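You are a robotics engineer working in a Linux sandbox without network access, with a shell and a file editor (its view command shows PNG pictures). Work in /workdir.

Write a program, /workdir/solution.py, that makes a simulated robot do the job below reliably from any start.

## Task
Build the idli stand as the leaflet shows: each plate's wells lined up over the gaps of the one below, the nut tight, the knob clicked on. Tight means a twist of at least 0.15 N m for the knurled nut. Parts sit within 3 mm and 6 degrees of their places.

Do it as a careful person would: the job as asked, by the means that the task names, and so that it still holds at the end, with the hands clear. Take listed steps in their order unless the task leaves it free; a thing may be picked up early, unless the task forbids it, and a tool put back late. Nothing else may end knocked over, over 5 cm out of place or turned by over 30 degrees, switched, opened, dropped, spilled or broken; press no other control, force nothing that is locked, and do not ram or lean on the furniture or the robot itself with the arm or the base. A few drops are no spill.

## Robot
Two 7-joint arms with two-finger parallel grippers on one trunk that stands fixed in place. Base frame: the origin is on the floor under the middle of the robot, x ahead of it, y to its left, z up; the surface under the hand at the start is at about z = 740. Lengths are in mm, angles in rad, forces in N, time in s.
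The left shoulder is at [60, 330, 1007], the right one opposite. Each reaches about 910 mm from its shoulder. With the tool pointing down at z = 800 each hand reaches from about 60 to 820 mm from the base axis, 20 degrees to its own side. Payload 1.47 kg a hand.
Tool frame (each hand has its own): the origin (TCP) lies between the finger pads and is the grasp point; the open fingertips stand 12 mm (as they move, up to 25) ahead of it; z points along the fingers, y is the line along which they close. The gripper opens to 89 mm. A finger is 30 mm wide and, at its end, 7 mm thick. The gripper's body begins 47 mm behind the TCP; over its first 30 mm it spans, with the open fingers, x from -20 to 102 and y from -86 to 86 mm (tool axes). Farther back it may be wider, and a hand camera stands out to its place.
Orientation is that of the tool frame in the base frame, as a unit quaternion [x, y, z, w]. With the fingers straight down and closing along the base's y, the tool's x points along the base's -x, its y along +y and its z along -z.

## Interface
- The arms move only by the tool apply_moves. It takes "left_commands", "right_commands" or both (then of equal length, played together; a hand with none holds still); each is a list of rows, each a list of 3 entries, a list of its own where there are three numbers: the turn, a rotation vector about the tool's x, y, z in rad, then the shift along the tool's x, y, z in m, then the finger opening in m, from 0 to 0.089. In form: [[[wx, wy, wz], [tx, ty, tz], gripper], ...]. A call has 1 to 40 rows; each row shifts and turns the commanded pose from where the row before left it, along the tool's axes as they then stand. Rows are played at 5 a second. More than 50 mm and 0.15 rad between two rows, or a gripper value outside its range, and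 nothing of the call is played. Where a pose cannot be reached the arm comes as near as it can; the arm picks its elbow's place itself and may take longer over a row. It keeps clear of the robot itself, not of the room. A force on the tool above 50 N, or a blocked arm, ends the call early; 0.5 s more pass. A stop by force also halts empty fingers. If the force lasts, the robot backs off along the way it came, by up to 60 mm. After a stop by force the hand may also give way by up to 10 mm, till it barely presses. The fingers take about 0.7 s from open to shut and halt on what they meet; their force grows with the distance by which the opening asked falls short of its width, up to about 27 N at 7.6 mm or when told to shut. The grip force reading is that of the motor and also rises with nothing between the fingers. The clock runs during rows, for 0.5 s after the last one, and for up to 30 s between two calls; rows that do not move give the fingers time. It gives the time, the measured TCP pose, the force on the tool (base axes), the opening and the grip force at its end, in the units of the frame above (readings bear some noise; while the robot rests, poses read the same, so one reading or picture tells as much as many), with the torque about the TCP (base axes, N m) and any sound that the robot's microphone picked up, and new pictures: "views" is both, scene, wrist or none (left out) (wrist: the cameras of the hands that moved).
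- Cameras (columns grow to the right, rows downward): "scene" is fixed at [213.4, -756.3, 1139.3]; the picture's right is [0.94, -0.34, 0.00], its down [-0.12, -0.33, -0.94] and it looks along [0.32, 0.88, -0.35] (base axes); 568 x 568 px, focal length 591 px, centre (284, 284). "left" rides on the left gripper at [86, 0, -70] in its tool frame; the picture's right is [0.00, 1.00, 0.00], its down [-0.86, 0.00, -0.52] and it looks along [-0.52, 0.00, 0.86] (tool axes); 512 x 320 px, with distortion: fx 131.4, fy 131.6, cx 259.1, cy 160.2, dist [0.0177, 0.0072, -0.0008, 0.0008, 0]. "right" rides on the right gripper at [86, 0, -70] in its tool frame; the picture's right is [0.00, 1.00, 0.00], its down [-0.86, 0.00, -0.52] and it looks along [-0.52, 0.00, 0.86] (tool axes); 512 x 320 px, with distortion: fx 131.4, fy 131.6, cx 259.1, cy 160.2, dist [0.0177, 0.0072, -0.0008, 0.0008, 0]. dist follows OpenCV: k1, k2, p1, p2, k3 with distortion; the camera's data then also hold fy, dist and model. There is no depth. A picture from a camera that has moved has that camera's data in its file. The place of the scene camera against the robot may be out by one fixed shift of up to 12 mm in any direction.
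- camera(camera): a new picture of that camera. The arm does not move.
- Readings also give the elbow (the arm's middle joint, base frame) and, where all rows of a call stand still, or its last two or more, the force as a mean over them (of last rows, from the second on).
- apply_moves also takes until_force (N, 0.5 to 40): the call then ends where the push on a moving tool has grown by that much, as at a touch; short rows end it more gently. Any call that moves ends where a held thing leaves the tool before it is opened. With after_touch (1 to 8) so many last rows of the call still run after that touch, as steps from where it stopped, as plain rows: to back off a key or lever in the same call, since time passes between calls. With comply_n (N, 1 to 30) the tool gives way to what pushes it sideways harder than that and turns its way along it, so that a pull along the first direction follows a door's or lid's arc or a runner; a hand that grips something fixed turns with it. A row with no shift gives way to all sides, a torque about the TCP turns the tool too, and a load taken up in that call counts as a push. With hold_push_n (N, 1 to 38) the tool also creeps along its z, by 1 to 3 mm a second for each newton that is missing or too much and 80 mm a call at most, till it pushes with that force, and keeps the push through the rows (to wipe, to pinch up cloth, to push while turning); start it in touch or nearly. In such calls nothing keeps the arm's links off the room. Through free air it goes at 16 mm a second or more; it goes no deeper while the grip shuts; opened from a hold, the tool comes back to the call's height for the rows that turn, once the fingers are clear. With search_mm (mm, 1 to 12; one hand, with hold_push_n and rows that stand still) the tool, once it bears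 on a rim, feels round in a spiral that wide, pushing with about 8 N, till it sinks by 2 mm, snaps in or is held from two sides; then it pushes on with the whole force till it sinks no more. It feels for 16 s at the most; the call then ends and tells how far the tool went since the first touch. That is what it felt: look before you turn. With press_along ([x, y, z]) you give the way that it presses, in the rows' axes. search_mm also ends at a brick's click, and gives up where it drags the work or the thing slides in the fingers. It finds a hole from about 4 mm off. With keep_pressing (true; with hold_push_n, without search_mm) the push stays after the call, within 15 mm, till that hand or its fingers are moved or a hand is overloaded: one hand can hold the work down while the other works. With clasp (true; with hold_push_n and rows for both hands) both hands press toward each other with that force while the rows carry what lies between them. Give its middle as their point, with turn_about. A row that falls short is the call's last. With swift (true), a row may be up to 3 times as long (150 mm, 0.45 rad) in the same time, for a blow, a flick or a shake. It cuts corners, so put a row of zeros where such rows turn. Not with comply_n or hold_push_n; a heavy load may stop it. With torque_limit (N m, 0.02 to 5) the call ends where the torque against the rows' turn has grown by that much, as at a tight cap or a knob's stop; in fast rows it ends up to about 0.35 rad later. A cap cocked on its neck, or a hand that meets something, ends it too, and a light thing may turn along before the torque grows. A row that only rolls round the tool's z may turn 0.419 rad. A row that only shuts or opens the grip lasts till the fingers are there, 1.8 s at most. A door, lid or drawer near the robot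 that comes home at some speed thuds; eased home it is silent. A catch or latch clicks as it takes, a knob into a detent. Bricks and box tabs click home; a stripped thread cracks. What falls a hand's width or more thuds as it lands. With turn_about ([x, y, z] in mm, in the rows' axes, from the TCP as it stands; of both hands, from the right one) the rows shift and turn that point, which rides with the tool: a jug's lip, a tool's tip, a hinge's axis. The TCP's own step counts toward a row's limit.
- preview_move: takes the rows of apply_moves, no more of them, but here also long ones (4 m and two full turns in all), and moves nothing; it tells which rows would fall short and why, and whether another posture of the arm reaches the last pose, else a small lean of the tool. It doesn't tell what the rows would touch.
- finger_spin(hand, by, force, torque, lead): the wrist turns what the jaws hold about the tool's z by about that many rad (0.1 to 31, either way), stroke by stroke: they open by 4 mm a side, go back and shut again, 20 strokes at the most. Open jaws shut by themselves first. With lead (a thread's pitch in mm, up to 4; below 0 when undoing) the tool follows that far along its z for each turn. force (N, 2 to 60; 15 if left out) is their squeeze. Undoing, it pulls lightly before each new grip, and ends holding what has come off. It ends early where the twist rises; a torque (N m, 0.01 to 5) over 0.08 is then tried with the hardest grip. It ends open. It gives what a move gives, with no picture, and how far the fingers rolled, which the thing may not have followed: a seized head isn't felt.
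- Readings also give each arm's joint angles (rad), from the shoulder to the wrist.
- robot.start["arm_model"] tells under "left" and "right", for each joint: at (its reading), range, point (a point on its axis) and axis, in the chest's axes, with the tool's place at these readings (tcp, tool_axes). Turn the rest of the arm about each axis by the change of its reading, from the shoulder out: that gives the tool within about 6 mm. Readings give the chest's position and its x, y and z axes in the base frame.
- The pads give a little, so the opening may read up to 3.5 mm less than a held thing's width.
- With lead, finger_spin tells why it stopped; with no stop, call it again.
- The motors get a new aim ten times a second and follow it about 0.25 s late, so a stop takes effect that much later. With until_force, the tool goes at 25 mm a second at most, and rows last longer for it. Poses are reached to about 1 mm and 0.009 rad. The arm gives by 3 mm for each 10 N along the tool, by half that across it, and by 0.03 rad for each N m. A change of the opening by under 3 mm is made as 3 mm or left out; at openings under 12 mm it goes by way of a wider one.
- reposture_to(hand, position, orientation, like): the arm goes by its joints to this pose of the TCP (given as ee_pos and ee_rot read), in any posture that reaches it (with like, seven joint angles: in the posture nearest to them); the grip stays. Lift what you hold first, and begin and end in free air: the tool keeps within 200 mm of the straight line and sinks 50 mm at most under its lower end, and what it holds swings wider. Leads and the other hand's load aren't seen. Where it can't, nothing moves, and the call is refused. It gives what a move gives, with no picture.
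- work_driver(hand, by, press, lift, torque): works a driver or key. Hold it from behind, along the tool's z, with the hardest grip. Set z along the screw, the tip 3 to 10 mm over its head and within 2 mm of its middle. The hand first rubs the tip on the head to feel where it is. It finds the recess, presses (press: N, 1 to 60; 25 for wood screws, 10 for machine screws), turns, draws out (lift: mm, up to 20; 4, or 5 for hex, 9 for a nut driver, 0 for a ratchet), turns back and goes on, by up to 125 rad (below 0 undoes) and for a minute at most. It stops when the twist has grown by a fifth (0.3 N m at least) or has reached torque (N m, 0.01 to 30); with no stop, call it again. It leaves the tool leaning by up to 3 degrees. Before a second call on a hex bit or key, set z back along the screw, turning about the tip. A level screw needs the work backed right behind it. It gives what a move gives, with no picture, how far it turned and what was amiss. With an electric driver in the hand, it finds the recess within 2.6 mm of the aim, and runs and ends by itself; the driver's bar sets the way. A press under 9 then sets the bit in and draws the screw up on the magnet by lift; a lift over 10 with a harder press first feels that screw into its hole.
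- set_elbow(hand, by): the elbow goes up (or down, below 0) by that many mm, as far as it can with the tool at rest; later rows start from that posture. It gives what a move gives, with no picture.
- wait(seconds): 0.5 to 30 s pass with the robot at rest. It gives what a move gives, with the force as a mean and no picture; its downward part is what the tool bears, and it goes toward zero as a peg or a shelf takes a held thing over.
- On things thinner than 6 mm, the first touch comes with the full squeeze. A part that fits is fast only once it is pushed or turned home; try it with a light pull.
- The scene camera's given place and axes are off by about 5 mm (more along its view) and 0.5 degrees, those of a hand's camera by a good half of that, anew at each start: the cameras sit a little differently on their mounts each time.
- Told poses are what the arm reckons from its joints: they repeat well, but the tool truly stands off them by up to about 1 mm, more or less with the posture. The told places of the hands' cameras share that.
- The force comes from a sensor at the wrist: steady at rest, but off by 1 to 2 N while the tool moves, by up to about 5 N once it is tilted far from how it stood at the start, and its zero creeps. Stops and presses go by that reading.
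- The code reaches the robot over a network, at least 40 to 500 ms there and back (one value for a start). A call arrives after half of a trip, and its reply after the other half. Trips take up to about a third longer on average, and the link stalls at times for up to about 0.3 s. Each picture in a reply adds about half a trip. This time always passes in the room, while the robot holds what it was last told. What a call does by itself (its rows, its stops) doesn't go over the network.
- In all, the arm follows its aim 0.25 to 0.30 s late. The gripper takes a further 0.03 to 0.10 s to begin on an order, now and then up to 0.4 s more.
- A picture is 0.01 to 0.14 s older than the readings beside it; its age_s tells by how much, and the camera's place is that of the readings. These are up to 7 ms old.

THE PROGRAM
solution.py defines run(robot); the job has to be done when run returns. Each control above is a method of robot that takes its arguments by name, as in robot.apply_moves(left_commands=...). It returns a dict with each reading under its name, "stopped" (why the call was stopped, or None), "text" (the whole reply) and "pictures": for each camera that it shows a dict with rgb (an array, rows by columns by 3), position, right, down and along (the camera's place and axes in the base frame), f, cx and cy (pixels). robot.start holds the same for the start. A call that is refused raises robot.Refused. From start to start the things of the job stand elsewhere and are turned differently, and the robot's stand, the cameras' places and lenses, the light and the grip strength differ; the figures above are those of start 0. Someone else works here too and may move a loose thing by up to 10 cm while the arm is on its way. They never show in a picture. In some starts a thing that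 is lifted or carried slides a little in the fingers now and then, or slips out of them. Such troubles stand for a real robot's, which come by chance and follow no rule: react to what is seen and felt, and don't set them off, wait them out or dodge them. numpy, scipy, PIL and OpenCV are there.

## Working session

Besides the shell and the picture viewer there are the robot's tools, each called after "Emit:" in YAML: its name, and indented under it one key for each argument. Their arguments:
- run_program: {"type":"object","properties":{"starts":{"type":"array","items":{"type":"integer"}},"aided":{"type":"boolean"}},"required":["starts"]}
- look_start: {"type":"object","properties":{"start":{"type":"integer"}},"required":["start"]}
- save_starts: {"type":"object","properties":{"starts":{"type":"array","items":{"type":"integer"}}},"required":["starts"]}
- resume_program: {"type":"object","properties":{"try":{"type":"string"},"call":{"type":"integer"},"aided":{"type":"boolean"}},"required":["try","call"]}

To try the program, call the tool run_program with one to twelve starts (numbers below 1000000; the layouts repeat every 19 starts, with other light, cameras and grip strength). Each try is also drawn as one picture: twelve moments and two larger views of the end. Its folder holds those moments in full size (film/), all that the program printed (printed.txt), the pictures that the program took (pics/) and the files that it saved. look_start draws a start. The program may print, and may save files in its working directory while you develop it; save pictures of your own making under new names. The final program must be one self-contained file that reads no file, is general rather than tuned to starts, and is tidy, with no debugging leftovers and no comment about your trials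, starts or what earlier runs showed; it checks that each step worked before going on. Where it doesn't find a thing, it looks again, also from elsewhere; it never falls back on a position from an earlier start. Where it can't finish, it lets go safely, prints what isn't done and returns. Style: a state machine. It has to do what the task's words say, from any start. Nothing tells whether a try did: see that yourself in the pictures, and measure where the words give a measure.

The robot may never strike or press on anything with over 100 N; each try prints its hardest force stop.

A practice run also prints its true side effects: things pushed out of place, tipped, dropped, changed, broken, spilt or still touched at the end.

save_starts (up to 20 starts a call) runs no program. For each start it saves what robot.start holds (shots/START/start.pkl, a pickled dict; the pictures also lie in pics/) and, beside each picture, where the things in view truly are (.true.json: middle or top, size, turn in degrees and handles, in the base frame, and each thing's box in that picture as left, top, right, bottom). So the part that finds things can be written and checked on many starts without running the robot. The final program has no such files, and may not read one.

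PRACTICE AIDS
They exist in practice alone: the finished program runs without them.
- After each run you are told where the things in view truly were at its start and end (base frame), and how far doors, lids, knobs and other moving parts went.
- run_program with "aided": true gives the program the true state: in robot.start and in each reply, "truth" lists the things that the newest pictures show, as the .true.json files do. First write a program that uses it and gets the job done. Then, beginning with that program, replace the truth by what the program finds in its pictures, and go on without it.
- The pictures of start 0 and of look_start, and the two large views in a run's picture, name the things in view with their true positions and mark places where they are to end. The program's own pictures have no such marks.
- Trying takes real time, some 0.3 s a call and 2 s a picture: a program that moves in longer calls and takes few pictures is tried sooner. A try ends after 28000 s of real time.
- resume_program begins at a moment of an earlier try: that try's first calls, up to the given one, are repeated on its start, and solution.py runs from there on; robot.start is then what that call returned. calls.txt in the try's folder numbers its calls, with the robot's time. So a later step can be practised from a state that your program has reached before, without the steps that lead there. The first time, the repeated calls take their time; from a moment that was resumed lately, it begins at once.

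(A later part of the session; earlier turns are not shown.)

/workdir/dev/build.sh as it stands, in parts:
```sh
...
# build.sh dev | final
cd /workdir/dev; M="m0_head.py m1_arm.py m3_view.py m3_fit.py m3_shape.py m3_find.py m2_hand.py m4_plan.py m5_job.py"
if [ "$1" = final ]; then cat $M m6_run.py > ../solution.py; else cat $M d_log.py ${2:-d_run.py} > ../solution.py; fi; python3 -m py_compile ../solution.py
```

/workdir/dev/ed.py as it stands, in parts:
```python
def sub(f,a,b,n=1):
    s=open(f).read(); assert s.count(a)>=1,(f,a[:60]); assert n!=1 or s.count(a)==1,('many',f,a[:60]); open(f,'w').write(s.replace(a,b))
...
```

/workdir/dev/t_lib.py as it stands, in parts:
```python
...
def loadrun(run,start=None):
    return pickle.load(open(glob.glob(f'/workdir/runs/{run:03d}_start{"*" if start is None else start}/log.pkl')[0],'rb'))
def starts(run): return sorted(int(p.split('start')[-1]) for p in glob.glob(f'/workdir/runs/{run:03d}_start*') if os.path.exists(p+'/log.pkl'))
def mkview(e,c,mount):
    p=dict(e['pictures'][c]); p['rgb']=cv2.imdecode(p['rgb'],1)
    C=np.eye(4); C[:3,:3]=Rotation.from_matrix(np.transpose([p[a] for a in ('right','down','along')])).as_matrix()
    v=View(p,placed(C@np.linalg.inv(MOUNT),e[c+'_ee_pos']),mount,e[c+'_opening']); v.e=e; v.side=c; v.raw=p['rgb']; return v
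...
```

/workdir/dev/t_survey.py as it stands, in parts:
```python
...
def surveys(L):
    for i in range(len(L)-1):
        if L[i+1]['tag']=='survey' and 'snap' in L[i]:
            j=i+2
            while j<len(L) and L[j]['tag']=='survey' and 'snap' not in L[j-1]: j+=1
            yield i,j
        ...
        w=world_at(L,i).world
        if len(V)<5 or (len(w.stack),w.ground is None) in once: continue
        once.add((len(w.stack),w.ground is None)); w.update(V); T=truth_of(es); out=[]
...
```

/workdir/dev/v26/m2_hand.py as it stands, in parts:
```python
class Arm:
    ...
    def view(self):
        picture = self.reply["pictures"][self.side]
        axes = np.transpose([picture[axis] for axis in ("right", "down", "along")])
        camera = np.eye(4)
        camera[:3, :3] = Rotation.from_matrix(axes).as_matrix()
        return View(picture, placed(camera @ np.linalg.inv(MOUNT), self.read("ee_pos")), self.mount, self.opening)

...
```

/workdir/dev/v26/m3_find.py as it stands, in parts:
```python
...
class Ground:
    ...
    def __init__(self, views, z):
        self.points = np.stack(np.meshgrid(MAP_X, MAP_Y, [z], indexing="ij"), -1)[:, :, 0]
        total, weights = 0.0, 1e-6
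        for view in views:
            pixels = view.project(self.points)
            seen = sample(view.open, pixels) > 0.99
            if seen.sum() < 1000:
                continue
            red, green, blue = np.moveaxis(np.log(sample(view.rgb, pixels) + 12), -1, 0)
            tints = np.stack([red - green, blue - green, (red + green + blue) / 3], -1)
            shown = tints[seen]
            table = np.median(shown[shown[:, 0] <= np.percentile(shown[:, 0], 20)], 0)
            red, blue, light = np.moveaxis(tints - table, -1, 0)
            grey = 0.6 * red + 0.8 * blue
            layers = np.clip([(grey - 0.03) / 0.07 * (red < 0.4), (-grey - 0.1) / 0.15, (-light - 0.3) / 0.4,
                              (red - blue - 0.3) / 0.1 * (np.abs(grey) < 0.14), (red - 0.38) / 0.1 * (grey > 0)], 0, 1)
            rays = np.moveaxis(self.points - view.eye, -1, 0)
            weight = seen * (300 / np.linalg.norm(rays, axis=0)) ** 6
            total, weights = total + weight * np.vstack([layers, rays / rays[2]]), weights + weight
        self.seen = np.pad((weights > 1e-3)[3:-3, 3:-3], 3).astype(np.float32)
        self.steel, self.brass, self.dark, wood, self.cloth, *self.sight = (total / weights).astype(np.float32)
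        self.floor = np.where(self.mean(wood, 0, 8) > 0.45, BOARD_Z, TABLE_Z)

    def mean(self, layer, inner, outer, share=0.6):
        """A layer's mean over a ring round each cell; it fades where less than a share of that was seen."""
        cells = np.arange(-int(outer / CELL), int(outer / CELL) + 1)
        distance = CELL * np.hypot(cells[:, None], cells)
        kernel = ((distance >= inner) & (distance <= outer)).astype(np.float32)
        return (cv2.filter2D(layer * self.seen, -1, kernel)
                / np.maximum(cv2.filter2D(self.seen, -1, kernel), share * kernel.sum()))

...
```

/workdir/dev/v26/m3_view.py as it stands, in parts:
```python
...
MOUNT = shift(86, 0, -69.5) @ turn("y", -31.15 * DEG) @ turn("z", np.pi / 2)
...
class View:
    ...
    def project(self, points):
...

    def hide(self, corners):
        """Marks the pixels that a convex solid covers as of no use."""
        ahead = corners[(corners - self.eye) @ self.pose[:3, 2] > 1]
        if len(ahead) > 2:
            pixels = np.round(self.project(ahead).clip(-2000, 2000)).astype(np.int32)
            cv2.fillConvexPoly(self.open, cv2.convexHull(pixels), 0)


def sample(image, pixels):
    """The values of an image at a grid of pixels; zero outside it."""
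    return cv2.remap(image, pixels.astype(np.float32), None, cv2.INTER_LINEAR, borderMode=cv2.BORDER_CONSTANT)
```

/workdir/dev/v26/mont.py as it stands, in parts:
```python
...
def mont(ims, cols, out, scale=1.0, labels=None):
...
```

```bash
cd /workdir/dev; cat t_ground.py; python3 - <<'E'
from t_survey import *
L=loadrun(27,144); M=L[0]['mounts']; i,j=list(surveys(L))[0]
V=[mkview(e,s,M[s]) for e in L[:j] for s in e.get('pictures',{}) if s!='scene']
mont([v.raw for v in V],3,'/tmp/m.png',labels=[v.side for v in V])
E
```

```text
# t_ground.py run start call : the survey that ends at/after this call, as maps
from t_lib import *
def survey_views(L,c):
    M=L[0]['mounts']; i=next(i for i in range(c,len(L)) if L[i]['tag']=='survey'); j=i
    while j<len(L) and L[j]['tag']=='survey': j+=1
    while L[i-1]['tag']=='survey': i-=1
    return [mkview(e,s,M[s]) for e in L[i:j] for s in e.get('pictures',{}) if s!='scene'], L[j-1]
def rgbmap(V,z):
    P=np.stack(np.meshgrid(MAP_X,MAP_Y,[z],indexing='ij'),-1)[:,:,0]; t=0;w=1e-6
    for v in V:
        px=v.project(P); s=(sample(v.open,px)>.99)*(300/np.linalg.norm(P-v.eye,axis=-1))**8; t=t+s[...,None]*sample(v.rgb,px); w=w+s
    return (t/w[...,None]).clip(0,255).astype(np.uint8)
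if __name__=='__main__':
    a=list(map(int,sys.argv[1:])); ims=[];lab=[]
    for run,st,c in zip(a[::3],a[1::3],a[2::3]):
        L=loadrun(run,st); V,e=survey_views(L,c); g=Ground(V,757); r=71
        sc=g.mean(g.steel,r-10,r)-g.mean(g.steel,r,r+10)-(1-g.mean(g.steel,0,r-10))
        print(st,[(p[:2].tolist(),round(float(g.at(sc,[p])[0]),2)) for p in g.blobs(sc,0.1,30)])
        T={}
        for v in V:
            for t in v.e.get('truth') or []: T[(t['name'],tuple(np.round(np.array(t['centre'])/8)))]=t
        print([(t['name'].split()[-1],t['centre'],t['tilt']) for t in T.values() if t['name'] in KN])
        ims+=[rgbmap(V,757)[::-1,::-1],np.dstack([g.steel,g.brass,g.dark])[::-1,::-1].__mul__(255).astype(np.uint8)]; lab+=[st,st]
    mont([np.ascontiguousarray(i) for i in ims],2,'/tmp/m.png',labels=lab)
```

View /tmp/m.png

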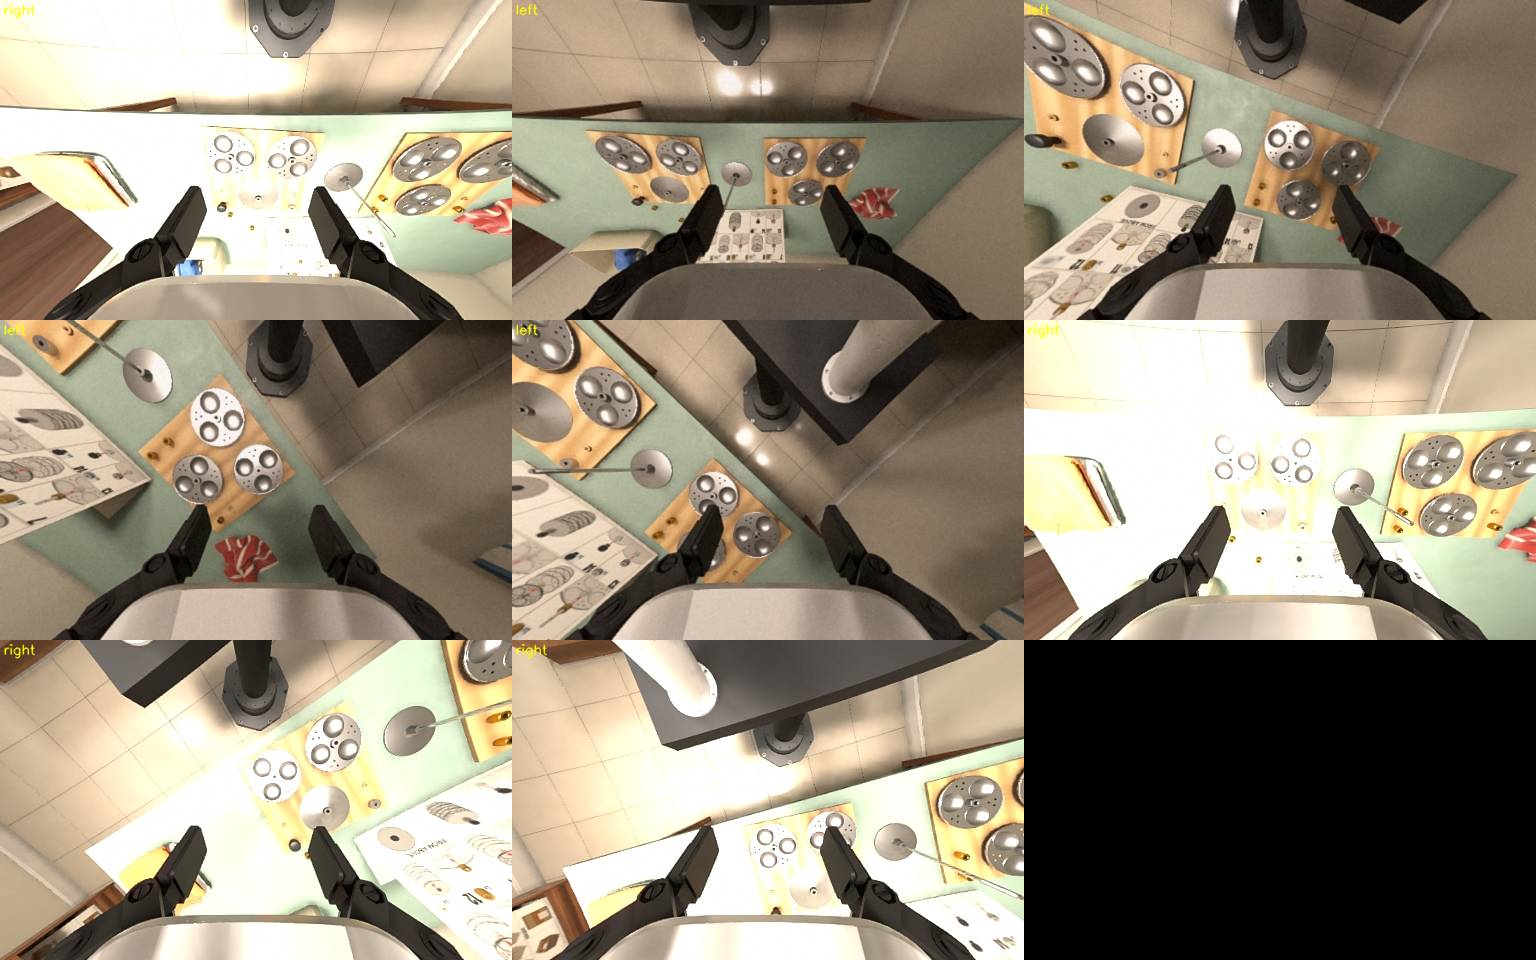

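```bash
cd /workdir/dev; cat > t_clip.py <<'E'
from t_survey import *
out=[]
for run in (18,19,20,21,25,27):
  for st in starts(run):
    L=loadrun(run,st); r={}
    P=np.stack(np.meshgrid(np.arange(330,800,5.),np.arange(-380,560,5.),[750],indexing='ij'),-1)[:,:,0]
    for e in L[1:18]:
        for s in e.get('pictures',{}):
            if s=='scene' or e['tag']!='survey': continue
            v=mkview(e,s,MOUNT); px=v.project(P); ok=(sample(v.open,px)>.99)&(np.linalg.norm(P-v.eye,axis=-1)<450); c=sample(v.rgb,px)[ok]
            r.setdefault(s,[]).append(((c[:,1]>250).mean(),np.median(c[:,1])))
    for s in r: out.append((*np.mean(r[s],0),run,st,s))
out.sort(reverse=True); print(len(out))
print([('%.2f'%o[0],int(o[1]),*o[2:]) for o in out[:12]]); print('darkest',[(int(o[1]),*o[2:]) for o in sorted(out,key=lambda o:o[1])[:6]])
E
export OMP_NUM_THREADS=1; python3 t_clip.py
```

```text
119
[('0.57', 251, 27, 144, 'right'), ('0.23', 216, 21, 95, 'right'), ('0.11', 199, 27, 141, 'right'), ('0.10', 190, 25, 125, 'right'), ('0.10', 191, 27, 133, 'right'), ('0.09', 152, 25, 115, 'right'), ('0.09', 170, 21, 104, 'right'), ('0.09', 163, 20, 92, 'right'), ('0.08', 165, 27, 151, 'right'), ('0.08', 188, 25, 114, 'right'), ('0.08', 197, 27, 133, 'left'), ('0.08', 163, 18, 92, 'right')]
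darkest [(123, 25, 115, 'left'), (126, 27, 149, 'left'), (127, 21, 103, 'left'), (128, 27, 143, 'left'), (129, 20, 81, 'right'), (130, 18, 81, 'right')]
```

```bash
cd /workdir/dev; export OMP_NUM_THREADS=1; cat > /tmp/e11.py <<'E'
import sys; sys.path.insert(0,'.')
from ed import *
f='m3_find.py'
sub(f,'''            if seen.sum() < 1000:
                continue
''','''            glare = sample(view.glare(), pixels)
            if (seen & (glare < 0.1)).sum() < 1000:
                continue
''')
sub(f,'shown = tints[seen]','shown = tints[seen & (glare < 0.1)]')
sub(f,'weight = seen * (300 / np.linalg.norm(rays, axis=0)) ** 6','weight = seen * 0.002 ** glare * (300 / np.linalg.norm(rays, axis=0)) ** 6')
f='m3_view.py'
sub(f,'''    def hide(self, corners):''','''    def glare(self):
        """From 0 to 1, how far each pixel lies in a wide patch that is too bright to show its colour."""
        blown = (self.rgb[..., 1] > 248).astype(np.float32)
        return np.clip(4 * cv2.GaussianBlur(blown, (0, 0), 14) - 0.8, 0, 1)

    def hide(self, corners):''')
E
cp m3_find.py /tmp/m3_find_old.py; python3 /tmp/e11.py; sed -i 's/if len(V)<5 or (len(w.stack),w.ground is None) in once: continue/if len(V)<5 or (len(w.stack),w.ground is None) in once and not os.environ.get("ALL"): continue/' t_survey.py; (python3 t_survey.py 21 95 > /tmp/a.txt &) ; ALL=1 python3 t_survey.py 27 144 | cut -c1-330; cat /tmp/a.txt | cut -c1-300
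```

```text
144 0 0 plate d0.4 tilt 6/0; MISS knob [728.0, -293.0, 764.0] tilt 0; FALSE spacer [ 715. -245.  756.] d0.0; FALSE spacer [ 463. -108.  746.] d0.0; FALSE knob [ 737. -310.  756.] d0.0
144 85 1 plate d0.4 tilt 8/0; hood d0.3 tilt 1/0; MISS knob [728.0, -293.0, 764.0] tilt 0; FALSE spacer [ 865. -177.  746.] d0.0; FALSE knob [ 735. -308.  756.] d0.2
144 327 8 plate d0.4 tilt 9/0; hood d0.4 tilt 1/0; MISS knob [728.0, -293.0, 764.0] tilt 0; FALSE knob [ 735. -308.  756.] d0.2
144 464 10 nut d0.4 tilt 0/0; MISS knob [728.0, -293.0, 764.0] tilt 0; FALSE spacer [ 604. -324.  746.] d0.0; FALSE knob [ 738. -310.  756.] d0.2
144 523 10 MISS hood [687.0, -165.0, 759.0] tilt 0; nut d0.4 tilt 0/0; MISS knob [728.0, -293.0, 764.0] tilt 0; FALSE hood [566. 223. 807.] d0.3; FALSE knob [ 737. -306.  756.] d0.0
144 577 10 hood d0.4 tilt 0/0; MISS knob [728.0, -293.0, 764.0] tilt 0; FALSE spacer [ 654. -316.  746.] d0.0; FALSE spacer [ 672. -319.  746.] d0.0; FALSE knob [ 740. -309.  756.] d0.0
144 720 12 MISS knob [728.0, -293.0, 764.0] tilt 0; FALSE spacer [ 584. -319.  746.] d0.0; FALSE spacer [ 564. -318.  746.] d0.0; FALSE spacer [ 670. -245.  756.] d0.0; FALSE knob [ 735. -308.  756.] d0.3; FALSE knob [641. -45. 764.] d0.6
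144 774 12 MISS knob [728.0, -293.0, 764.0] tilt 0; FALSE spacer [662. -23. 756.] d0.0; FALSE knob [ 737. -306.  756.] d0.0
144 828 12 MISS knob [728.0, -293.0, 764.0] tilt 0; FALSE spacer [654. -22. 746.] d0.0; FALSE spacer [ 667. -322.  746.] d0.0; FALSE knob [ 742. -311.  756.] d0.0
144 879 12 MISS knob [728.0, -293.0, 764.0] tilt 0; FALSE spacer [654. -25. 746.] d0.0; FALSE spacer [628. -25. 746.] d0.0; FALSE knob [ 738. -308.  756.] d0.2; FALSE knob [643. -45. 764.] d0.5
144 928 12 MISS knob [728.0, -293.0, 764.0] tilt 0; FALSE spacer [660. -23. 756.] d0.0; FALSE knob [ 737. -309.  756.] d0.0
144 982 12 MISS knob [728.0, -293.0, 764.0] tilt 0; FALSE spacer [ 659. -318.  746.] d0.0; FALSE spacer [ 680. -320.  746.] d0.0; FALSE knob [ 739. -309.  756.] d0.1
144 1033 12 MISS knob [728.0, -293.0, 764.0] tilt 0; FALSE spacer [ 467. -105.  756.] d0.0; FALSE spacer [651. -25. 746.] d0.0; FALSE spacer [626. -22. 746.] d0.0; FALSE spacer [470. -69. 746.] d0.0; FALSE knob [ 735. -308.  756.] d0.1; FALSE knob [641. -45. 764.] d0.5
95 40 0 plate d0.0 tilt 6/0; FALSE nut [ 949. -395.  746.] d0.6
95 129 1 FALSE knob [ 863. -409.  756.] d0.5
95 218 2 MISS spacer [510.0, 127.0, 784.0] tilt 94
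95 301 3 MISS spacer [513.0, 128.0, 783.0] tilt 94
95 385 4 MISS spacer [560.0, 153.0, 805.0] tilt 173; plate d1.6 tilt 9/4; MISS spacer [515.0, 131.0, 780.0] tilt 92; FALSE knob [ 866. -409.  756.] d0.5
```

```bash
cd /workdir/dev; ls; wc -l m*.py d_*.py; cat build.sh; cat m0_head.py
```

```text
base.py
build.sh
cam0.py
d_cam.py
d_job1.py
d_job2.py
d_job3.py
d_job4.py
d_job5.py
d_job6.py
d_log.py
d_model.py
d_run.py
d_util.py
e1.py
e2.py
e3.py
e4.py
ed.py
kin0.py
m0_head.py
m1_arm.py
m2_hand.py
m3_find.py
m3_fit.py
m3_shape.py
m3_view.py
m4_plan.py
m5_job.py
m6_run.py
mont.py
resume.py
t_bias.py
t_cal.py
t_cal2.py
t_cal3.py
t_choose.py
t_clip.py
t_col.py
t_disc.py
t_drop.py
t_find.py
t_ground.py
t_held.py
t_hold.py
t_ik.py
t_k.py
t_lay.py
t_lib.py
t_log.py
t_map.py
t_moved.py
t_near.py
t_p.py
t_part.py
t_pics.py
t_plan.py
t_plan2.py
t_rims.py
t_rod.py
t_rod2.py
t_shape.py
t_show.py
t_slip.py
t_small.py
t_start.py
t_sup.py
t_survey.py
t_tight.py
t_tmp.py
t_v.py
t_why.py
tr.sh
v18
v20
v26
x_rims.py
   138 m0_head.py
   116 m1_arm.py
   133 m2_hand.py
   234 m3_find.py
   100 m3_fit.py
   143 m3_shape.py
    69 m3_view.py
   573 m4_plan.py
   499 m5_job.py
     4 m6_run.py
    12 mont.py
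     3 d_cam.py
    67 d_job1.py
    66 d_job2.py
    19 d_job3.py
    47 d_job4.py
    13 d_job5.py
    17 d_job6.py
    23 d_log.py
     2 d_model.py
    89 d_run.py
    20 d_util.py
  2387 total
#!/bin/bash
# build.sh dev | final
cd /workdir/dev; M="m0_head.py m1_arm.py m3_view.py m3_fit.py m3_shape.py m3_find.py m2_hand.py m4_plan.py m5_job.py"
if [ "$1" = final ]; then cat $M m6_run.py > ../solution.py; else cat $M d_log.py ${2:-d_run.py} > ../solution.py; fi; python3 -m py_compile ../solution.py
"""Builds the idli stand: five plates and spacers in turn, the hood, the nut and the knob.

The hand cameras survey the table, then measure each part and the rod from close by.  A part
is taken with the fingers leaning, so that the rod passes the palm as the part goes down it.

Lengths are in mm and angles in rad.  A pose is a 4 x 4 matrix in the base frame.  The frame
of a part has its z along the bore and its origin at the lower mouth of the bore.
"""
from copy import copy
from dataclasses import dataclass, field, replace
from enum import Enum, auto
from functools import partial
from itertools import combinations, product

import cv2
import numpy as np
from scipy import ndimage
from scipy.spatial.transform import Rotation

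DEG = np.pi / 180
UP = np.array([0.0, 0.0, 1.0])
SIDES = {"left": 1, "right": -1}

TABLE_Z = 740.0
BOARD_Z = TABLE_Z + 9
BOSS_Z = TABLE_Z + 26
ROD_TOP = TABLE_Z + 184
ROD_RADIUS = 3.9
FOOT_RADIUS = 58.0
LEAFLET_WIDTH, LEAFLET_HEIGHT, LEAFLET_LEAN = 420.0, 265.0, 33 * DEG


class Trouble(Exception):
    """A step did not work."""


# ------------------------------------------------------------------------------------ poses

def turn(axis, angle):
    """Rotation(s) about the x, y or z axis."""
    angle = np.asarray(angle, float)
    i, j = {"x": (1, 2), "y": (2, 0), "z": (0, 1)}[axis]
    out = np.tile(np.eye(4), angle.shape + (1, 1))
    out[..., i, i] = out[..., j, j] = np.cos(angle)
    out[..., j, i] = np.sin(angle)
    out[..., i, j] = -np.sin(angle)
    return out


def shift(x, y, z):
    out = np.eye(4)
    out[:3, 3] = x, y, z
    return out


def twist(step):
    """The pose for a shift (three numbers) and a rotation vector (three more)."""
    out = shift(*step[:3])
    out[:3, :3] = Rotation.from_rotvec(step[3:]).as_matrix()
    return out


def apply(pose, points):
    return np.asarray(points) @ np.swapaxes(pose[..., :3, :3], -1, -2) + pose[..., None, :3, 3]


def placed(pose, position):
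    out = pose.copy()
    out[:3, 3] = position
    return out


def moved(pose, offset):
    return placed(pose, pose[:3, 3] + offset)


def unit(vectors):
    return vectors / np.maximum(np.linalg.norm(vectors, axis=-1, keepdims=True), 1e-9)


def heading(angle):
    return np.array([np.cos(angle), np.sin(angle), 0.0])


def bearing(vector):
    return np.arctan2(vector[1], vector[0])


def wrap(angle, period=2 * np.pi):
    return (angle + period / 2) % period - period / 2


def tilt_of(pose):
    return np.arccos(np.clip(pose[2, 2], -1, 1))


def swing(start, end):
    """The least rotation that takes one direction into another."""
    axis = np.cross(start, end)
    return twist(np.r_[0, 0, 0, unit(axis) * np.arctan2(np.linalg.norm(axis), np.dot(start, end))])


def levelled(pose):
    return placed(swing(pose[:3, 2], UP) @ pose, pose[:3, 3])


def yaw_of(pose):
    return bearing(levelled(pose)[:3, 0])


def apart(one, other):
    """The distance and the angle between two poses."""
    change = np.linalg.inv(one) @ other
    return np.linalg.norm(change[:3, 3]), Rotation.from_matrix(change[:3, :3]).magnitude()


def blend(start, end, count):
    """So many even steps from one pose to another, the first pose left out."""
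    share = np.arange(1, count + 1)[:, None] / count
    spin = Rotation.from_matrix(start[:3, :3].T @ end[:3, :3]).as_rotvec()
    out = np.tile(np.eye(4), (count, 1, 1))
    out[:, :3, :3] = start[:3, :3] @ Rotation.from_rotvec(share * spin).as_matrix()
    out[:, :3, 3] = start[:3, 3] + share * (end[:3, 3] - start[:3, 3])
    return out


def hand_pose(facing, lean):
    """Fingers down, the camera behind them, their tips swung forward by lean."""
    return turn("z", facing) @ turn("y", np.pi - lean)


def facing_of(tool):
    return bearing(tool[:3, 1]) - np.pi / 2


def ring(radius, z, count):
    angle = np.arange(count) * 2 * np.pi / count
    return np.stack([radius * np.cos(angle), radius * np.sin(angle), np.full(count, z)], -1)
```

```bash
cd /workdir/dev; cat m5_job.py
```

```text
# --------------------------------------------------------------------------------------- job

# Where each hand looks down from: x, y from the table's middle to its own side, turn of its facing, lean.
TABLE_MIDDLE_Y = 85.0
STATIONS = (((550, 190, 25, -15), (550, 390, 35, -20), (400, 300, 35, -25)),
            ((480, 110, 30, -20), (640, 330, 25, -15), (450, 470, 35, -25), (330, 220, 35, -25)),
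            ((600, 250, 25, -10), (560, 500, 35, -15), (400, 130, 30, -25), (330, 400, 35, -25)))

# Where the rod is felt for, along the hand's facing and across it; the camera is least sure along it.
PROBES = sorted(((along, across) for along in np.arange(-4, 5) * 1.3 for across in (-1.3, 0, 1.3)
                 if abs(along) < 3 or not across), key=lambda probe: np.hypot(probe[0], 1.6 * probe[1]))

THREAD_PITCH = 1.25
TIGHT = 0.20                # N m; the nut is turned till the wrist feels this, well over what is asked
SURE = 0.42                 # the least share of an outline that a picture must show
MOST_TROUBLES = 8           # for one part


class State(Enum):
    SURVEY = auto()
    CHOOSE = auto()
    APPROACH = auto()
    GRASP = auto()
    PINCH = auto()
    CARRY = auto()
    THREAD = auto()
    SEAT = auto()
    REGRIP = auto()
    CLICK = auto()
    RELEASE = auto()
    SCREW = auto()
    TIGHTEN = auto()
    SET_DOWN = auto()
    RECOVER = auto()
    FINISH = auto()


class Job:
    """The state machine.  Each state is a method that does one step, checks it and names the next state."""

    def __init__(self, robot):
        self.robot, self.world = robot, World()
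        self.arms = [Arm(robot, side) for side in SIDES]
        self.planner = Planner(self.world, self.arms)
        self.state, self.arm = State.SURVEY, self.arms[0]
        self.pick = self.hold = self.seat_pose = self.free_force = self.failed = None
        self.surveys = self.troubles = self.misses = 0

    def run(self):
        while self.state is not State.FINISH:
            try:
                self.state = getattr(self, self.state.name.lower())()
            except (Trouble, self.robot.Refused) as trouble:
                print(f"{self.state.name.lower()}: {trouble}")
                self.troubles, self.failed = self.troubles + 1, self.state
                self.state = State.RECOVER if self.troubles < MOST_TROUBLES else State.FINISH
        self.finish()

    def again(self, state, most, trouble):
        """Goes back to a state for another try, unless there have been too many."""
        self.misses += 1
        if self.misses > most:
            raise Trouble(trouble)
        return state

    @property
    def kind(self):
        return self.pick.part.kind

    @property
    def held(self):
        """The pose of the part in the hand."""
        return self.arm.pose @ self.hold

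    @property
    def on_rod(self):
        """Whether the part that is or just was in the hand stands over the rod's axis."""
        return self.hold is not None and np.linalg.norm((self.held - self.world.stand)[:2, 3]) < 8

    @property
    def side_force(self):
        return (self.arm.read("wrist_force") - self.free_force) * [1, 1, 0]

    # ---- moves that several states share

    def travel(self, arm, q):
        """Takes an empty hand up from among the things and through free air to a posture."""
        if arm.aim[2, 3] < ROD_TOP + 70:
            out, *rest = self.planner.retreat(arm)
            arm.play(arm.steps([out], 12))
            arm.play(arm.steps(rest, 25) + rest[-1:])
            arm.aim = arm.pose
        for route in self.planner.routes(arm, q):
            try:
                for posture in route:
                    arm.reposture(posture)
                return
            except self.robot.Refused:
                continue
        raise Trouble(f"the {arm.side} arm finds no free way")

    def park(self, arm):
        if not arm.parked:
            out = SIDES[arm.side]
            postures = arm.model.postures(shift(380, out * 480, 1050) @ hand_pose(out * 30 * DEG, 0), 3)
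            self.travel(arm, min(postures, key=lambda q: arm.model.strain(q) + 0.1 * np.abs(q - arm.joints).max()))
            arm.parked = True

    def take_turn(self, arm, q):
        """Parks the other arm and brings this one to a posture."""
        for other in self.arms:
            if other is not arm:
                self.park(other)
        self.arm = arm
        self.travel(arm, q)

    def give_way(self):
        """Backs out of a grasp that something has blocked, to try another."""
        pick = self.pick
        pick.part.blocked.append(facing_of(pick.grasp))
        ready = pick.goal.ready(pick.grasp, pick.hold)
        self.arm.move(moved(ready, max(self.arm.pose[2, 3] - ready[2, 3], 0) * UP), moved(ready, 25 * UP), stride=8)
        return self.again(State.CHOOSE, 5, f"something is in the way of the {self.kind.name}")

    def lift(self):
        """Lifts the part in the shut fingers, out from the stack if it lay there; gives a view of it."""
        arm, pick, part, world = self.arm, self.pick, self.pick.part, self.world
        self.hold = pick.goal.settled(np.linalg.inv(arm.pose) @ pick.grasp @ pick.hold)
        world.parts.remove(part)
        if part.kind.hang and tilt_of(part.pose) < 2.5 * DEG and not world.is_stray(part):
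            world.spots.append(np.append(part.middle[:2], part.lowest))
        start, out = arm.aim, world.way_out(part)
        arm.move(moved(start, 4 * UP), moved(start, out + 10 * UP), stride=4)
        self.misses = 0
        return arm.look(moved(start, out + pick.goal.lift * UP), stride=15)

    def check_hold(self, view):
        """Learns how the part lies in the fingers."""
        pose, _ = measure_held(self.kind, view.tool @ self.hold, view)
        self.hold = np.linalg.inv(view.tool) @ pose

    def tool_for(self, position, yaw=None):
        """The tool's pose that holds the part level at a position."""
        frame = levelled(self.arm.aim @ self.hold)
        if yaw is not None:
            frame = turn("z", wrap(yaw - yaw_of(frame), WELL_PITCH)) @ frame
        return placed(frame, position) @ np.linalg.inv(self.hold)

    def wanted_yaw(self):
        """For a plate, the yaw that puts its wells over the gaps of the one below."""
        return yaw_of(self.world.stand) + WELL_PITCH / 2 if self.kind is PLATE and self.world.stack else None

    def feel_down(self, z, force, stride):
        """Lowers the held part's origin toward a height; tells whether something stopped it."""
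        drop = self.held[2, 3] - z
        return drop > 0 and self.arm.feel(moved(self.arm.aim, -drop * UP), force, stride)

    def bring_over(self, goals):
        """Carries the part to the start of its way down to the first goal that it can reach; gives that way."""
        arm = self.arm
        for goal in goals:
            carry = self.planner.carry(arm, arm.joints, self.pick.part, arm.aim, self.hold, goal, {})
            if carry:
                arm.move(*carry.keys, stride=22)
                return carry.way_down
        raise Trouble(f"the {self.kind.name} cannot be brought to its place as it is held")

    # ---- states

    def survey(self):
        """Looks over the table with both hands, from other places each time, and round the stand if that is known."""
        views, first = [], self.world.ground is None
        for arm in self.arms:
            own, out = [arm.view()] if first and arm.reply is self.robot.start else [], SIDES[arm.side]
            for x, y, facing, lean in STATIONS[self.surveys % len(STATIONS)]:
                position = np.array([x, TABLE_MIDDLE_Y + out * y, TRAVEL_Z])
                tool = hand_pose(bearing(position - arm.model.shoulder) + out * facing * DEG, lean * DEG)
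                postures = arm.model.postures(placed(tool, position), 4)
                if postures:
                    self.take_turn(arm, min(postures, key=lambda q: np.abs(q - arm.joints).max()))
                    own.append(arm.look())
            for direction in (145, 100, 55) if own and self.world.stand is not None else ():
                q = self.planner.lookout(arm, own[-1], out * direction * DEG)
                if q is not None:
                    self.take_turn(arm, q)
                    own.append(arm.look())
            if arm.mount is MOUNT:
                arm.mount = calibrate(own)
            for view in own:
                view.pose = view.tool @ arm.mount
            views += own
        self.surveys, self.failed = self.surveys + 1, None
        self.world.update(views)
        if self.world.stand is None or self.world.leaflet is None and not self.world.stack and self.surveys < len(STATIONS):
            raise Trouble("the stand or the leaflet is not to be seen")
        return State.CHOOSE

    def choose(self):
        """Settles on the next part, the arm and the grasp."""
        stack = self.world.stack
        if NUT in stack and not self.world.nut_tight:
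            return State.SCREW
        if len(stack) == len(STEPS):
            return State.FINISH
        pick = self.planner.choose(STEPS[len(stack)], self.arm)
        if pick is None:
            raise Trouble(f"no {STEPS[len(stack)].name} is in sight and in reach")
        self.pick = pick
        return State.APPROACH

    def approach(self):
        """Comes down over the part and measures it in three pictures."""
        pick = self.pick
        arm, part, goal = pick.arm, pick.part, pick.goal
        planned = self.planner.grasp_cost(arm, part, goal, pick.grasp, pick.hold, pick.skew)
        self.take_turn(arm, pick.postures[0])
        arm.gap = goal.width + PLAY
        entry, first, second, _ = way_in(goal.ready(pick.grasp, pick.hold), pick.skew, arm.model.shoulder)
        views = [arm.look(entry, first), arm.look(second)]
        for last in (False, True):
            pose, shown = measure_part(part, views)
            if shown.mean() < SURE or shown[-1] < min(SURE, shown[0] - 0.15):
                part.doubt += 0.3
                raise Trouble(f"the {part.kind.name} is not where it was seen")
            part.pose, part.measured = pose, True
            grasp = part.frame_like(pick.grasp @ pick.hold) @ np.linalg.inv(pick.hold)
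            distance, angle = apart(grasp, pick.grasp)
            if (distance > 20 or angle > 12 * DEG
                    or self.planner.grasp_cost(arm, part, goal, grasp, pick.hold, pick.skew) > planned + 0.7):
                return self.again(State.CHOOSE, 5, f"the {part.kind.name} lies awkwardly")
            pick.grasp = grasp
            if not last:
                views.append(arm.look(way_in(goal.ready(grasp, pick.hold), pick.skew, arm.model.shoulder)[-1]))
        return State.PINCH if pick.by_rim else State.GRASP

    def grasp(self):
        """Feels its way down, shuts the fingers and lifts the part."""
        arm, pick = self.arm, self.pick
        if arm.feel(pick.goal.ready(pick.grasp, pick.hold), 4, 3.5) or arm.feel(pick.grasp, 3, 1.5):
            if apart(arm.pose, pick.grasp)[0] > 3.3:
                return self.give_way()
            arm.move(moved(arm.aim, UP))
        arm.take(self.kind)
        self.check_hold(self.lift())
        return State.CARRY if pick.goal.on_rod else State.SET_DOWN

    def pinch(self):
        """Slides the lower finger under the rim of a disc, shuts the fingers and lifts it."""
        arm, pick = self.arm, self.pick
        ready = pick.goal.ready(pick.grasp, pick.hold)
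        arm.feel(moved(ready, -2 * UP), 1.5, 1.0)
        if arm.pose[2, 3] < ready[2, 3] + 3:
            arm.move(moved(arm.aim, 0.7 * UP))
            arm.feel(moved(arm.aim, 1.15 * (pick.grasp - ready)[:3, 3]), 8, 1.5)
        if apart(arm.pose, pick.grasp)[0] > 7:
            return self.give_way()
        arm.grip(0)
        view = self.lift()
        if fit(RIM, Part(self.kind, self.held).rim, [view], [4, 4, 2, 0.08, 0.08, 0])[1][0] < SURE:
            raise Trouble(f"the fingers missed the {self.kind.name}")
        arm.load = replace(self.kind, width=arm.opening)
        return State.SET_DOWN

    def carry(self):
        """Brings the part over the stand, and measures the hold and the rod; on a second try, from aside too."""
        arm, world = self.arm, self.world
        goal = self.planner.rod_goal(self.kind)
        if self.on_rod:
            way = goal.way_down(self.tool_for(goal.position))
            views = [arm.look(way[0], moved(way[0], 60 * sideways(way[0])))]
        else:
            self.bring_over([goal])
            self.check_hold(arm.look())
            views, way = [], goal.way_down(self.tool_for(goal.position))
        self.seat_pose = way[-1]
        views.append(arm.look(way[0]))
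        self.free_force, arm.heard = arm.read("wrist_force"), ""
        self.check_hold(views[-1])
        for view in views:
            outline = [ring(self.kind.radius + 1.5, z, 24) for z in (-self.kind.hang * (self.kind is HOOD), self.kind.length)]
            view.hide(apply(view.tool @ self.hold, np.vstack(outline + [ring(self.kind.radius - 12, -self.kind.hang, 24)])))
        stand, shown = world.measure_stand(world.stand, views, 3)
        if shown < SURE:
            raise Trouble("the stand is not where it was seen")
        world.stand = stand
        return State.THREAD

    def thread(self):
        """Feels for the rod's tip with the bore, by light touches."""
        arm = self.arm
        ahead, side = heading(facing_of(arm.aim)), sideways(arm.aim)
        seen = self.world.stand[:3, 3] + ROD_TOP * UP
        untried, tried = [(arm.rod_offset + along) * ahead + across * side for along, across in PROBES], []
        arm.move(self.tool_for(seen + max(self.held[2, 3] - ROD_TOP, 20) * UP, self.wanted_yaw()))
        while untried and len(tried) < (len(PROBES) if self.misses else 9):
            offset = untried.pop(0)
            if any(np.linalg.norm(offset - old) < 0.6 for old in tried):
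                continue
            tried.append(offset)
            self.seat_pose = self.tool_for(seen + offset + (self.world.rest_z(self.kind) - ROD_TOP) * UP, self.wanted_yaw())
            above = arm.home_in(moved(self.seat_pose, (ROD_TOP + 4 - self.world.rest_z(self.kind)) * UP))
            self.free_force = arm.read("wrist_force")
            touched = arm.feel(moved(above, -11 * UP), 2.2, 0.6)
            if not touched or self.held[2, 3] < ROD_TOP - 5:
                arm.rod_offset = np.clip((arm.rod_offset + offset @ ahead) / 2, -1.5, 1.5)
                return State.SEAT
            if np.linalg.norm(self.side_force) > 0.6:
                untried.insert(0, (self.held[:3, 3] - seen) * [1, 1, 0] + 1.1 * unit(self.side_force))
            arm.move(moved(arm.aim, 5 * UP), stride=3)
        arm.move(moved(arm.aim, 15 * UP))
        return self.again(State.CARRY, 1, f"the {self.kind.name} does not find the rod")

    def seat(self):
        """Lowers the part along the rod till it rests, and checks its height and its turn."""
        arm, rest = self.arm, self.world.rest_z(self.kind)
        for n in range(10):
            stages = ((max(ROD_TOP - 36, rest + 6), 1.5), (rest + 6, 4.0), (rest - 5, 0.8))
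            touched = any(self.feel_down(z, 3.5 + 0.25 * n, stride) for z, stride in stages)
            if self.kind.hang:
                self.check_hold(arm.look())
            wanted, height = self.wanted_yaw(), self.held[2, 3] - rest
            turned = wanted is not None and abs(wrap(wanted - yaw_of(self.held), WELL_PITCH)) > 2.5 * DEG
            if touched and abs(height) < (2.8 if self.kind.hang else 4.5) and not turned:
                self.seat_pose = arm.aim
                return State.CLICK if self.kind is KNOB else State.RELEASE
            arm.move(self.tool_for(self.held[:3, 3] + 3 * UP, wanted), stride=2)
            if np.linalg.norm(self.side_force) > 0.7:
                arm.move(moved(arm.aim, np.clip(self.side_force, -1.5, 1.5) + 0.5 * unit(self.side_force)))
            if touched and height > 2.8:
                self.ease_down(5.5 + 0.4 * n, 1.3 + 0.1 * n)
        raise Trouble(f"the {self.kind.name} does not go down to its seat")

    def ease_down(self, depth, width):
        """Circles under a light push, so that a part that has caught on the rod slips on."""
        middle, turns = self.arm.aim, np.linspace(0, 1, 28)
        self.arm.play([moved(middle, width * np.sin(np.pi * t) * heading(8 * np.pi * t) - depth * min(6 * t, 1) * UP)
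                       for t in turns])
        self.arm.move(moved(middle, min(self.arm.pose[2, 3] + 1 - middle[2, 3], 0) * UP), stride=2)

    def regrip(self):
        """Feels whether a part that has left the fingers lies on the rod, and takes it again."""
        arm, self.hold = self.arm, self.pick.hold
        above, caught = max(arm.aim[2, 3] - self.seat_pose[2, 3], 8), SHOULDER_Z - self.world.rest_z(self.kind)
        arm.move(moved(self.seat_pose, above * UP), stride=10)
        for height in (caught, 0) if 0 < caught < above + 3 else (0,):
            arm.feel(moved(self.seat_pose, height * UP), 3, 3)
            arm.grip(0)
            if arm.holds(self.kind):
                arm.load = self.kind
                if self.kind is PLATE:
                    self.hold = np.linalg.inv(arm.pose) @ best_yaw(self.held, [arm.look()])
                arm.move(moved(arm.aim, 3 * UP), stride=2)
                return State.SEAT
            arm.grip(self.kind.width + PLAY)
        self.hold = None
        raise Trouble(f"the {self.kind.name} is not on the rod")

    def click(self):
        """Presses the knob till it is heard to snap; failing that, tries it with a pull."""
        arm = self.arm
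        rest = arm.aim
        for force in (24, 30, 36):
            if "snap" in arm.heard:
                break
            arm.feel(moved(rest, -1.6 * force * UP), force, 1.0)
            arm.play(arm.steps([rest], 4))
        if "snap" not in arm.heard:
            arm.play(arm.steps([moved(rest, 6 * UP)], 1.0) + [moved(rest, 6 * UP)] * 3)
            fast = arm.read("wrist_force")[2] - self.free_force[2] < -3
            arm.play(arm.steps([rest], 2))
            if not fast:
                raise Trouble("the knob does not click on")
        return State.RELEASE

    def release(self):
        """Lets go, backs off and checks the stack in a picture."""
        arm, world, wanted, hold = self.arm, self.world, self.wanted_yaw(), self.hold
        guess = turn("z", yaw_of(self.held) if self.kind is PLATE else yaw_of(world.stand))
        guess[:2, 3] = self.held[:2, 3]
        arm.grip(self.kind.width + PLAY)
        self.hold, world.stand = None, guess
        world.stack.append(self.kind)
        view = arm.look(arm.aim @ BACK_OFF, stride=12)
        stand, shown = world.measure_stand(guess, [view], 1.5)
        if self.kind is PLATE and shown > SURE:
            if wanted is not None and abs(wrap(yaw_of(stand) - wanted, WELL_PITCH)) > 4 * DEG:
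                world.stack.pop()
                world.stand, self.hold = placed(turn("z", wanted - WELL_PITCH / 2), guess[:3, 3]), hold
                return self.again(State.REGRIP, 3, "the plate keeps turning out of line")
            world.stand = placed(stand, guess[:3, 3])
        self.troubles = self.misses = self.surveys = 0
        if shown < SURE - 0.1:
            raise Trouble("the stack does not look as it should")
        return State.CHOOSE

    def screw(self):
        """Takes the nut from straight above and runs it down the thread."""
        world = self.world
        reach = finger_reach(NUT.width)
        options, balls = [], gripper_balls(NUT.width + PLAY)
        for arm, facing in product(self.arms, FACINGS):
            tool = placed(hand_pose(facing, 0), world.stand[:3, 3] + (THREAD_START_Z + 3 + reach) * UP)
            inward = unit((arm.model.shoulder - tool[:3, 3]) * [1, 1, 0])
            path = [moved(tool, 75 * UP + 70 * inward), moved(tool, 24 * UP), tool]
            cost = crowding(self.planner.room(path, balls, []), 20) + 0.1 * (arm is not self.arm)
            options += [(cost + effort + 0.05 * abs(q[6]), arm, q, tool)
                        for effort, q, _ in self.planner.postures(arm, path)]
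        if not options:
            raise Trouble("no arm reaches the nut from above")
        _, arm, q, tool = min(options, key=lambda option: option[0])
        self.take_turn(arm, q)
        arm.gap = NUT.width + PLAY
        stand, shown = world.measure_stand(world.stand, [arm.look(), arm.look(moved(tool, 24 * UP))], 3)
        if shown < SURE - 0.1:
            raise Trouble("the stand is not where it was seen")
        tool, world.stand = moved(tool, stand[:3, 3] - world.stand[:3, 3]), stand
        if arm.feel(arm.home_in(moved(tool, 16 * UP)) @ shift(0, 0, 16), 4, 2.5):
            raise Trouble("something is in the way of the nut")
        for _ in range(5):
            arm.spin(by=15, force=15, torque=0.18, lead=THREAD_PITCH)
            if arm.reply["stopped"] or arm.pose[2, 3] - reach < world.seat_z - NUT.length + 0.5:
                return State.TIGHTEN
        raise Trouble("the nut does not come down")

    def tighten(self):
        """Turns the nut on in small steps, pressing down so that the stand does not turn with it."""
        arm, world = self.arm, self.world
        height = world.seat_z - NUT.length + 3 + finger_reach(NUT.width)
        start = placed(arm.aim, np.append(arm.aim[:2, 3], height))
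        start = start @ turn("z", min(1.4 - arm.model.roll * arm.joints[6], 0))
        twists = [0.0, 0.0]
        for push in (3, 4, 5, 6, 8, 8, 8):
            arm.move(start)
            free = arm.read("moment")[2]
            arm.take(NUT)
            for angle in np.arange(1, 10) * 0.12:
                turned = start @ turn("z", angle)
                if not arm.play([turned @ shift(0, 0, min(push + 5 * angle, 9))] * 4):
                    break
                twists.append(arm.read("moment")[2] - free)
                world.nut_tight = min(twists[-2:]) > TIGHT
                if world.nut_tight:
                    break
            arm.play([turned])
            arm.grip(NUT.width + PLAY)
            if world.nut_tight:
                self.troubles = 0
                return State.CHOOSE
        raise Trouble("the nut does not get tight")

    def set_down(self):
        """Puts the part in the hand on a free spot, from where it can be taken better."""
        arm, part, world = self.arm, self.pick.part, self.world
        goal, planner = self.pick.goal, self.planner
        way = self.bring_over([goal] * (not goal.on_rod) + planner.spot_goals(part, type(goal))
                              + [planner.home_goal(part, type(goal))])
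        arm.move(*way[:-1], stride=20)
        if self.pick.by_rim:
            arm.load = None
            arm.feel(way[-1], 8, 4)
        else:
            arm.feel(moved(way[-1], -12 * UP), 2.5, 1.5)
            world.parts.append(Part(part.kind, self.held, measured=True))
        self.let_go()
        return State.SURVEY if self.failed or self.pick.by_rim else State.CHOOSE

    def recover(self):
        """After a trouble: finds a part on the rod again, or frees the hand and looks anew."""
        arm, on_rod = self.arm, self.on_rod
        self.misses = 0
        if arm.load and self.hold is not None:
            if on_rod:
                arm.move(moved(arm.aim, max(ROD_TOP + 30 - self.held[2, 3], 0) * UP), stride=4)
            return State.SET_DOWN
        if self.failed in (State.APPROACH, State.GRASP, State.PINCH) and self.hold is None:
            self.pick.part.blocked.append(facing_of(self.pick.grasp))
        self.let_go()
        return State.REGRIP if on_rod else State.SURVEY

    def finish(self):
        """Lets go, takes the hands away and tells what is not done."""
        steps = [self.set_down] if self.arm.load and self.hold is not None and not self.on_rod else []
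        steps += [self.let_go] + [partial(self.park, arm) for arm in sorted(self.arms, key=lambda arm: arm is not self.arm)]
        for step in steps:
            try:
                step()
            except (Trouble, self.robot.Refused) as trouble:
                print(f"finish: {trouble}")
        missing = [f"{kind.name} (step {n})" for n, kind in enumerate(STEPS, 1) if n > len(self.world.stack)]
        if NUT in self.world.stack and not self.world.nut_tight:
            missing.insert(0, "tightening the nut")
        print("Not done: " + ", ".join(missing) if missing else "The idli stand is built.")

    def let_go(self):
        self.hold = None
        if self.arm.gap == 0:
            self.arm.grip(min(max(self.arm.opening, self.pick.goal.width) + PLAY, 89))
```

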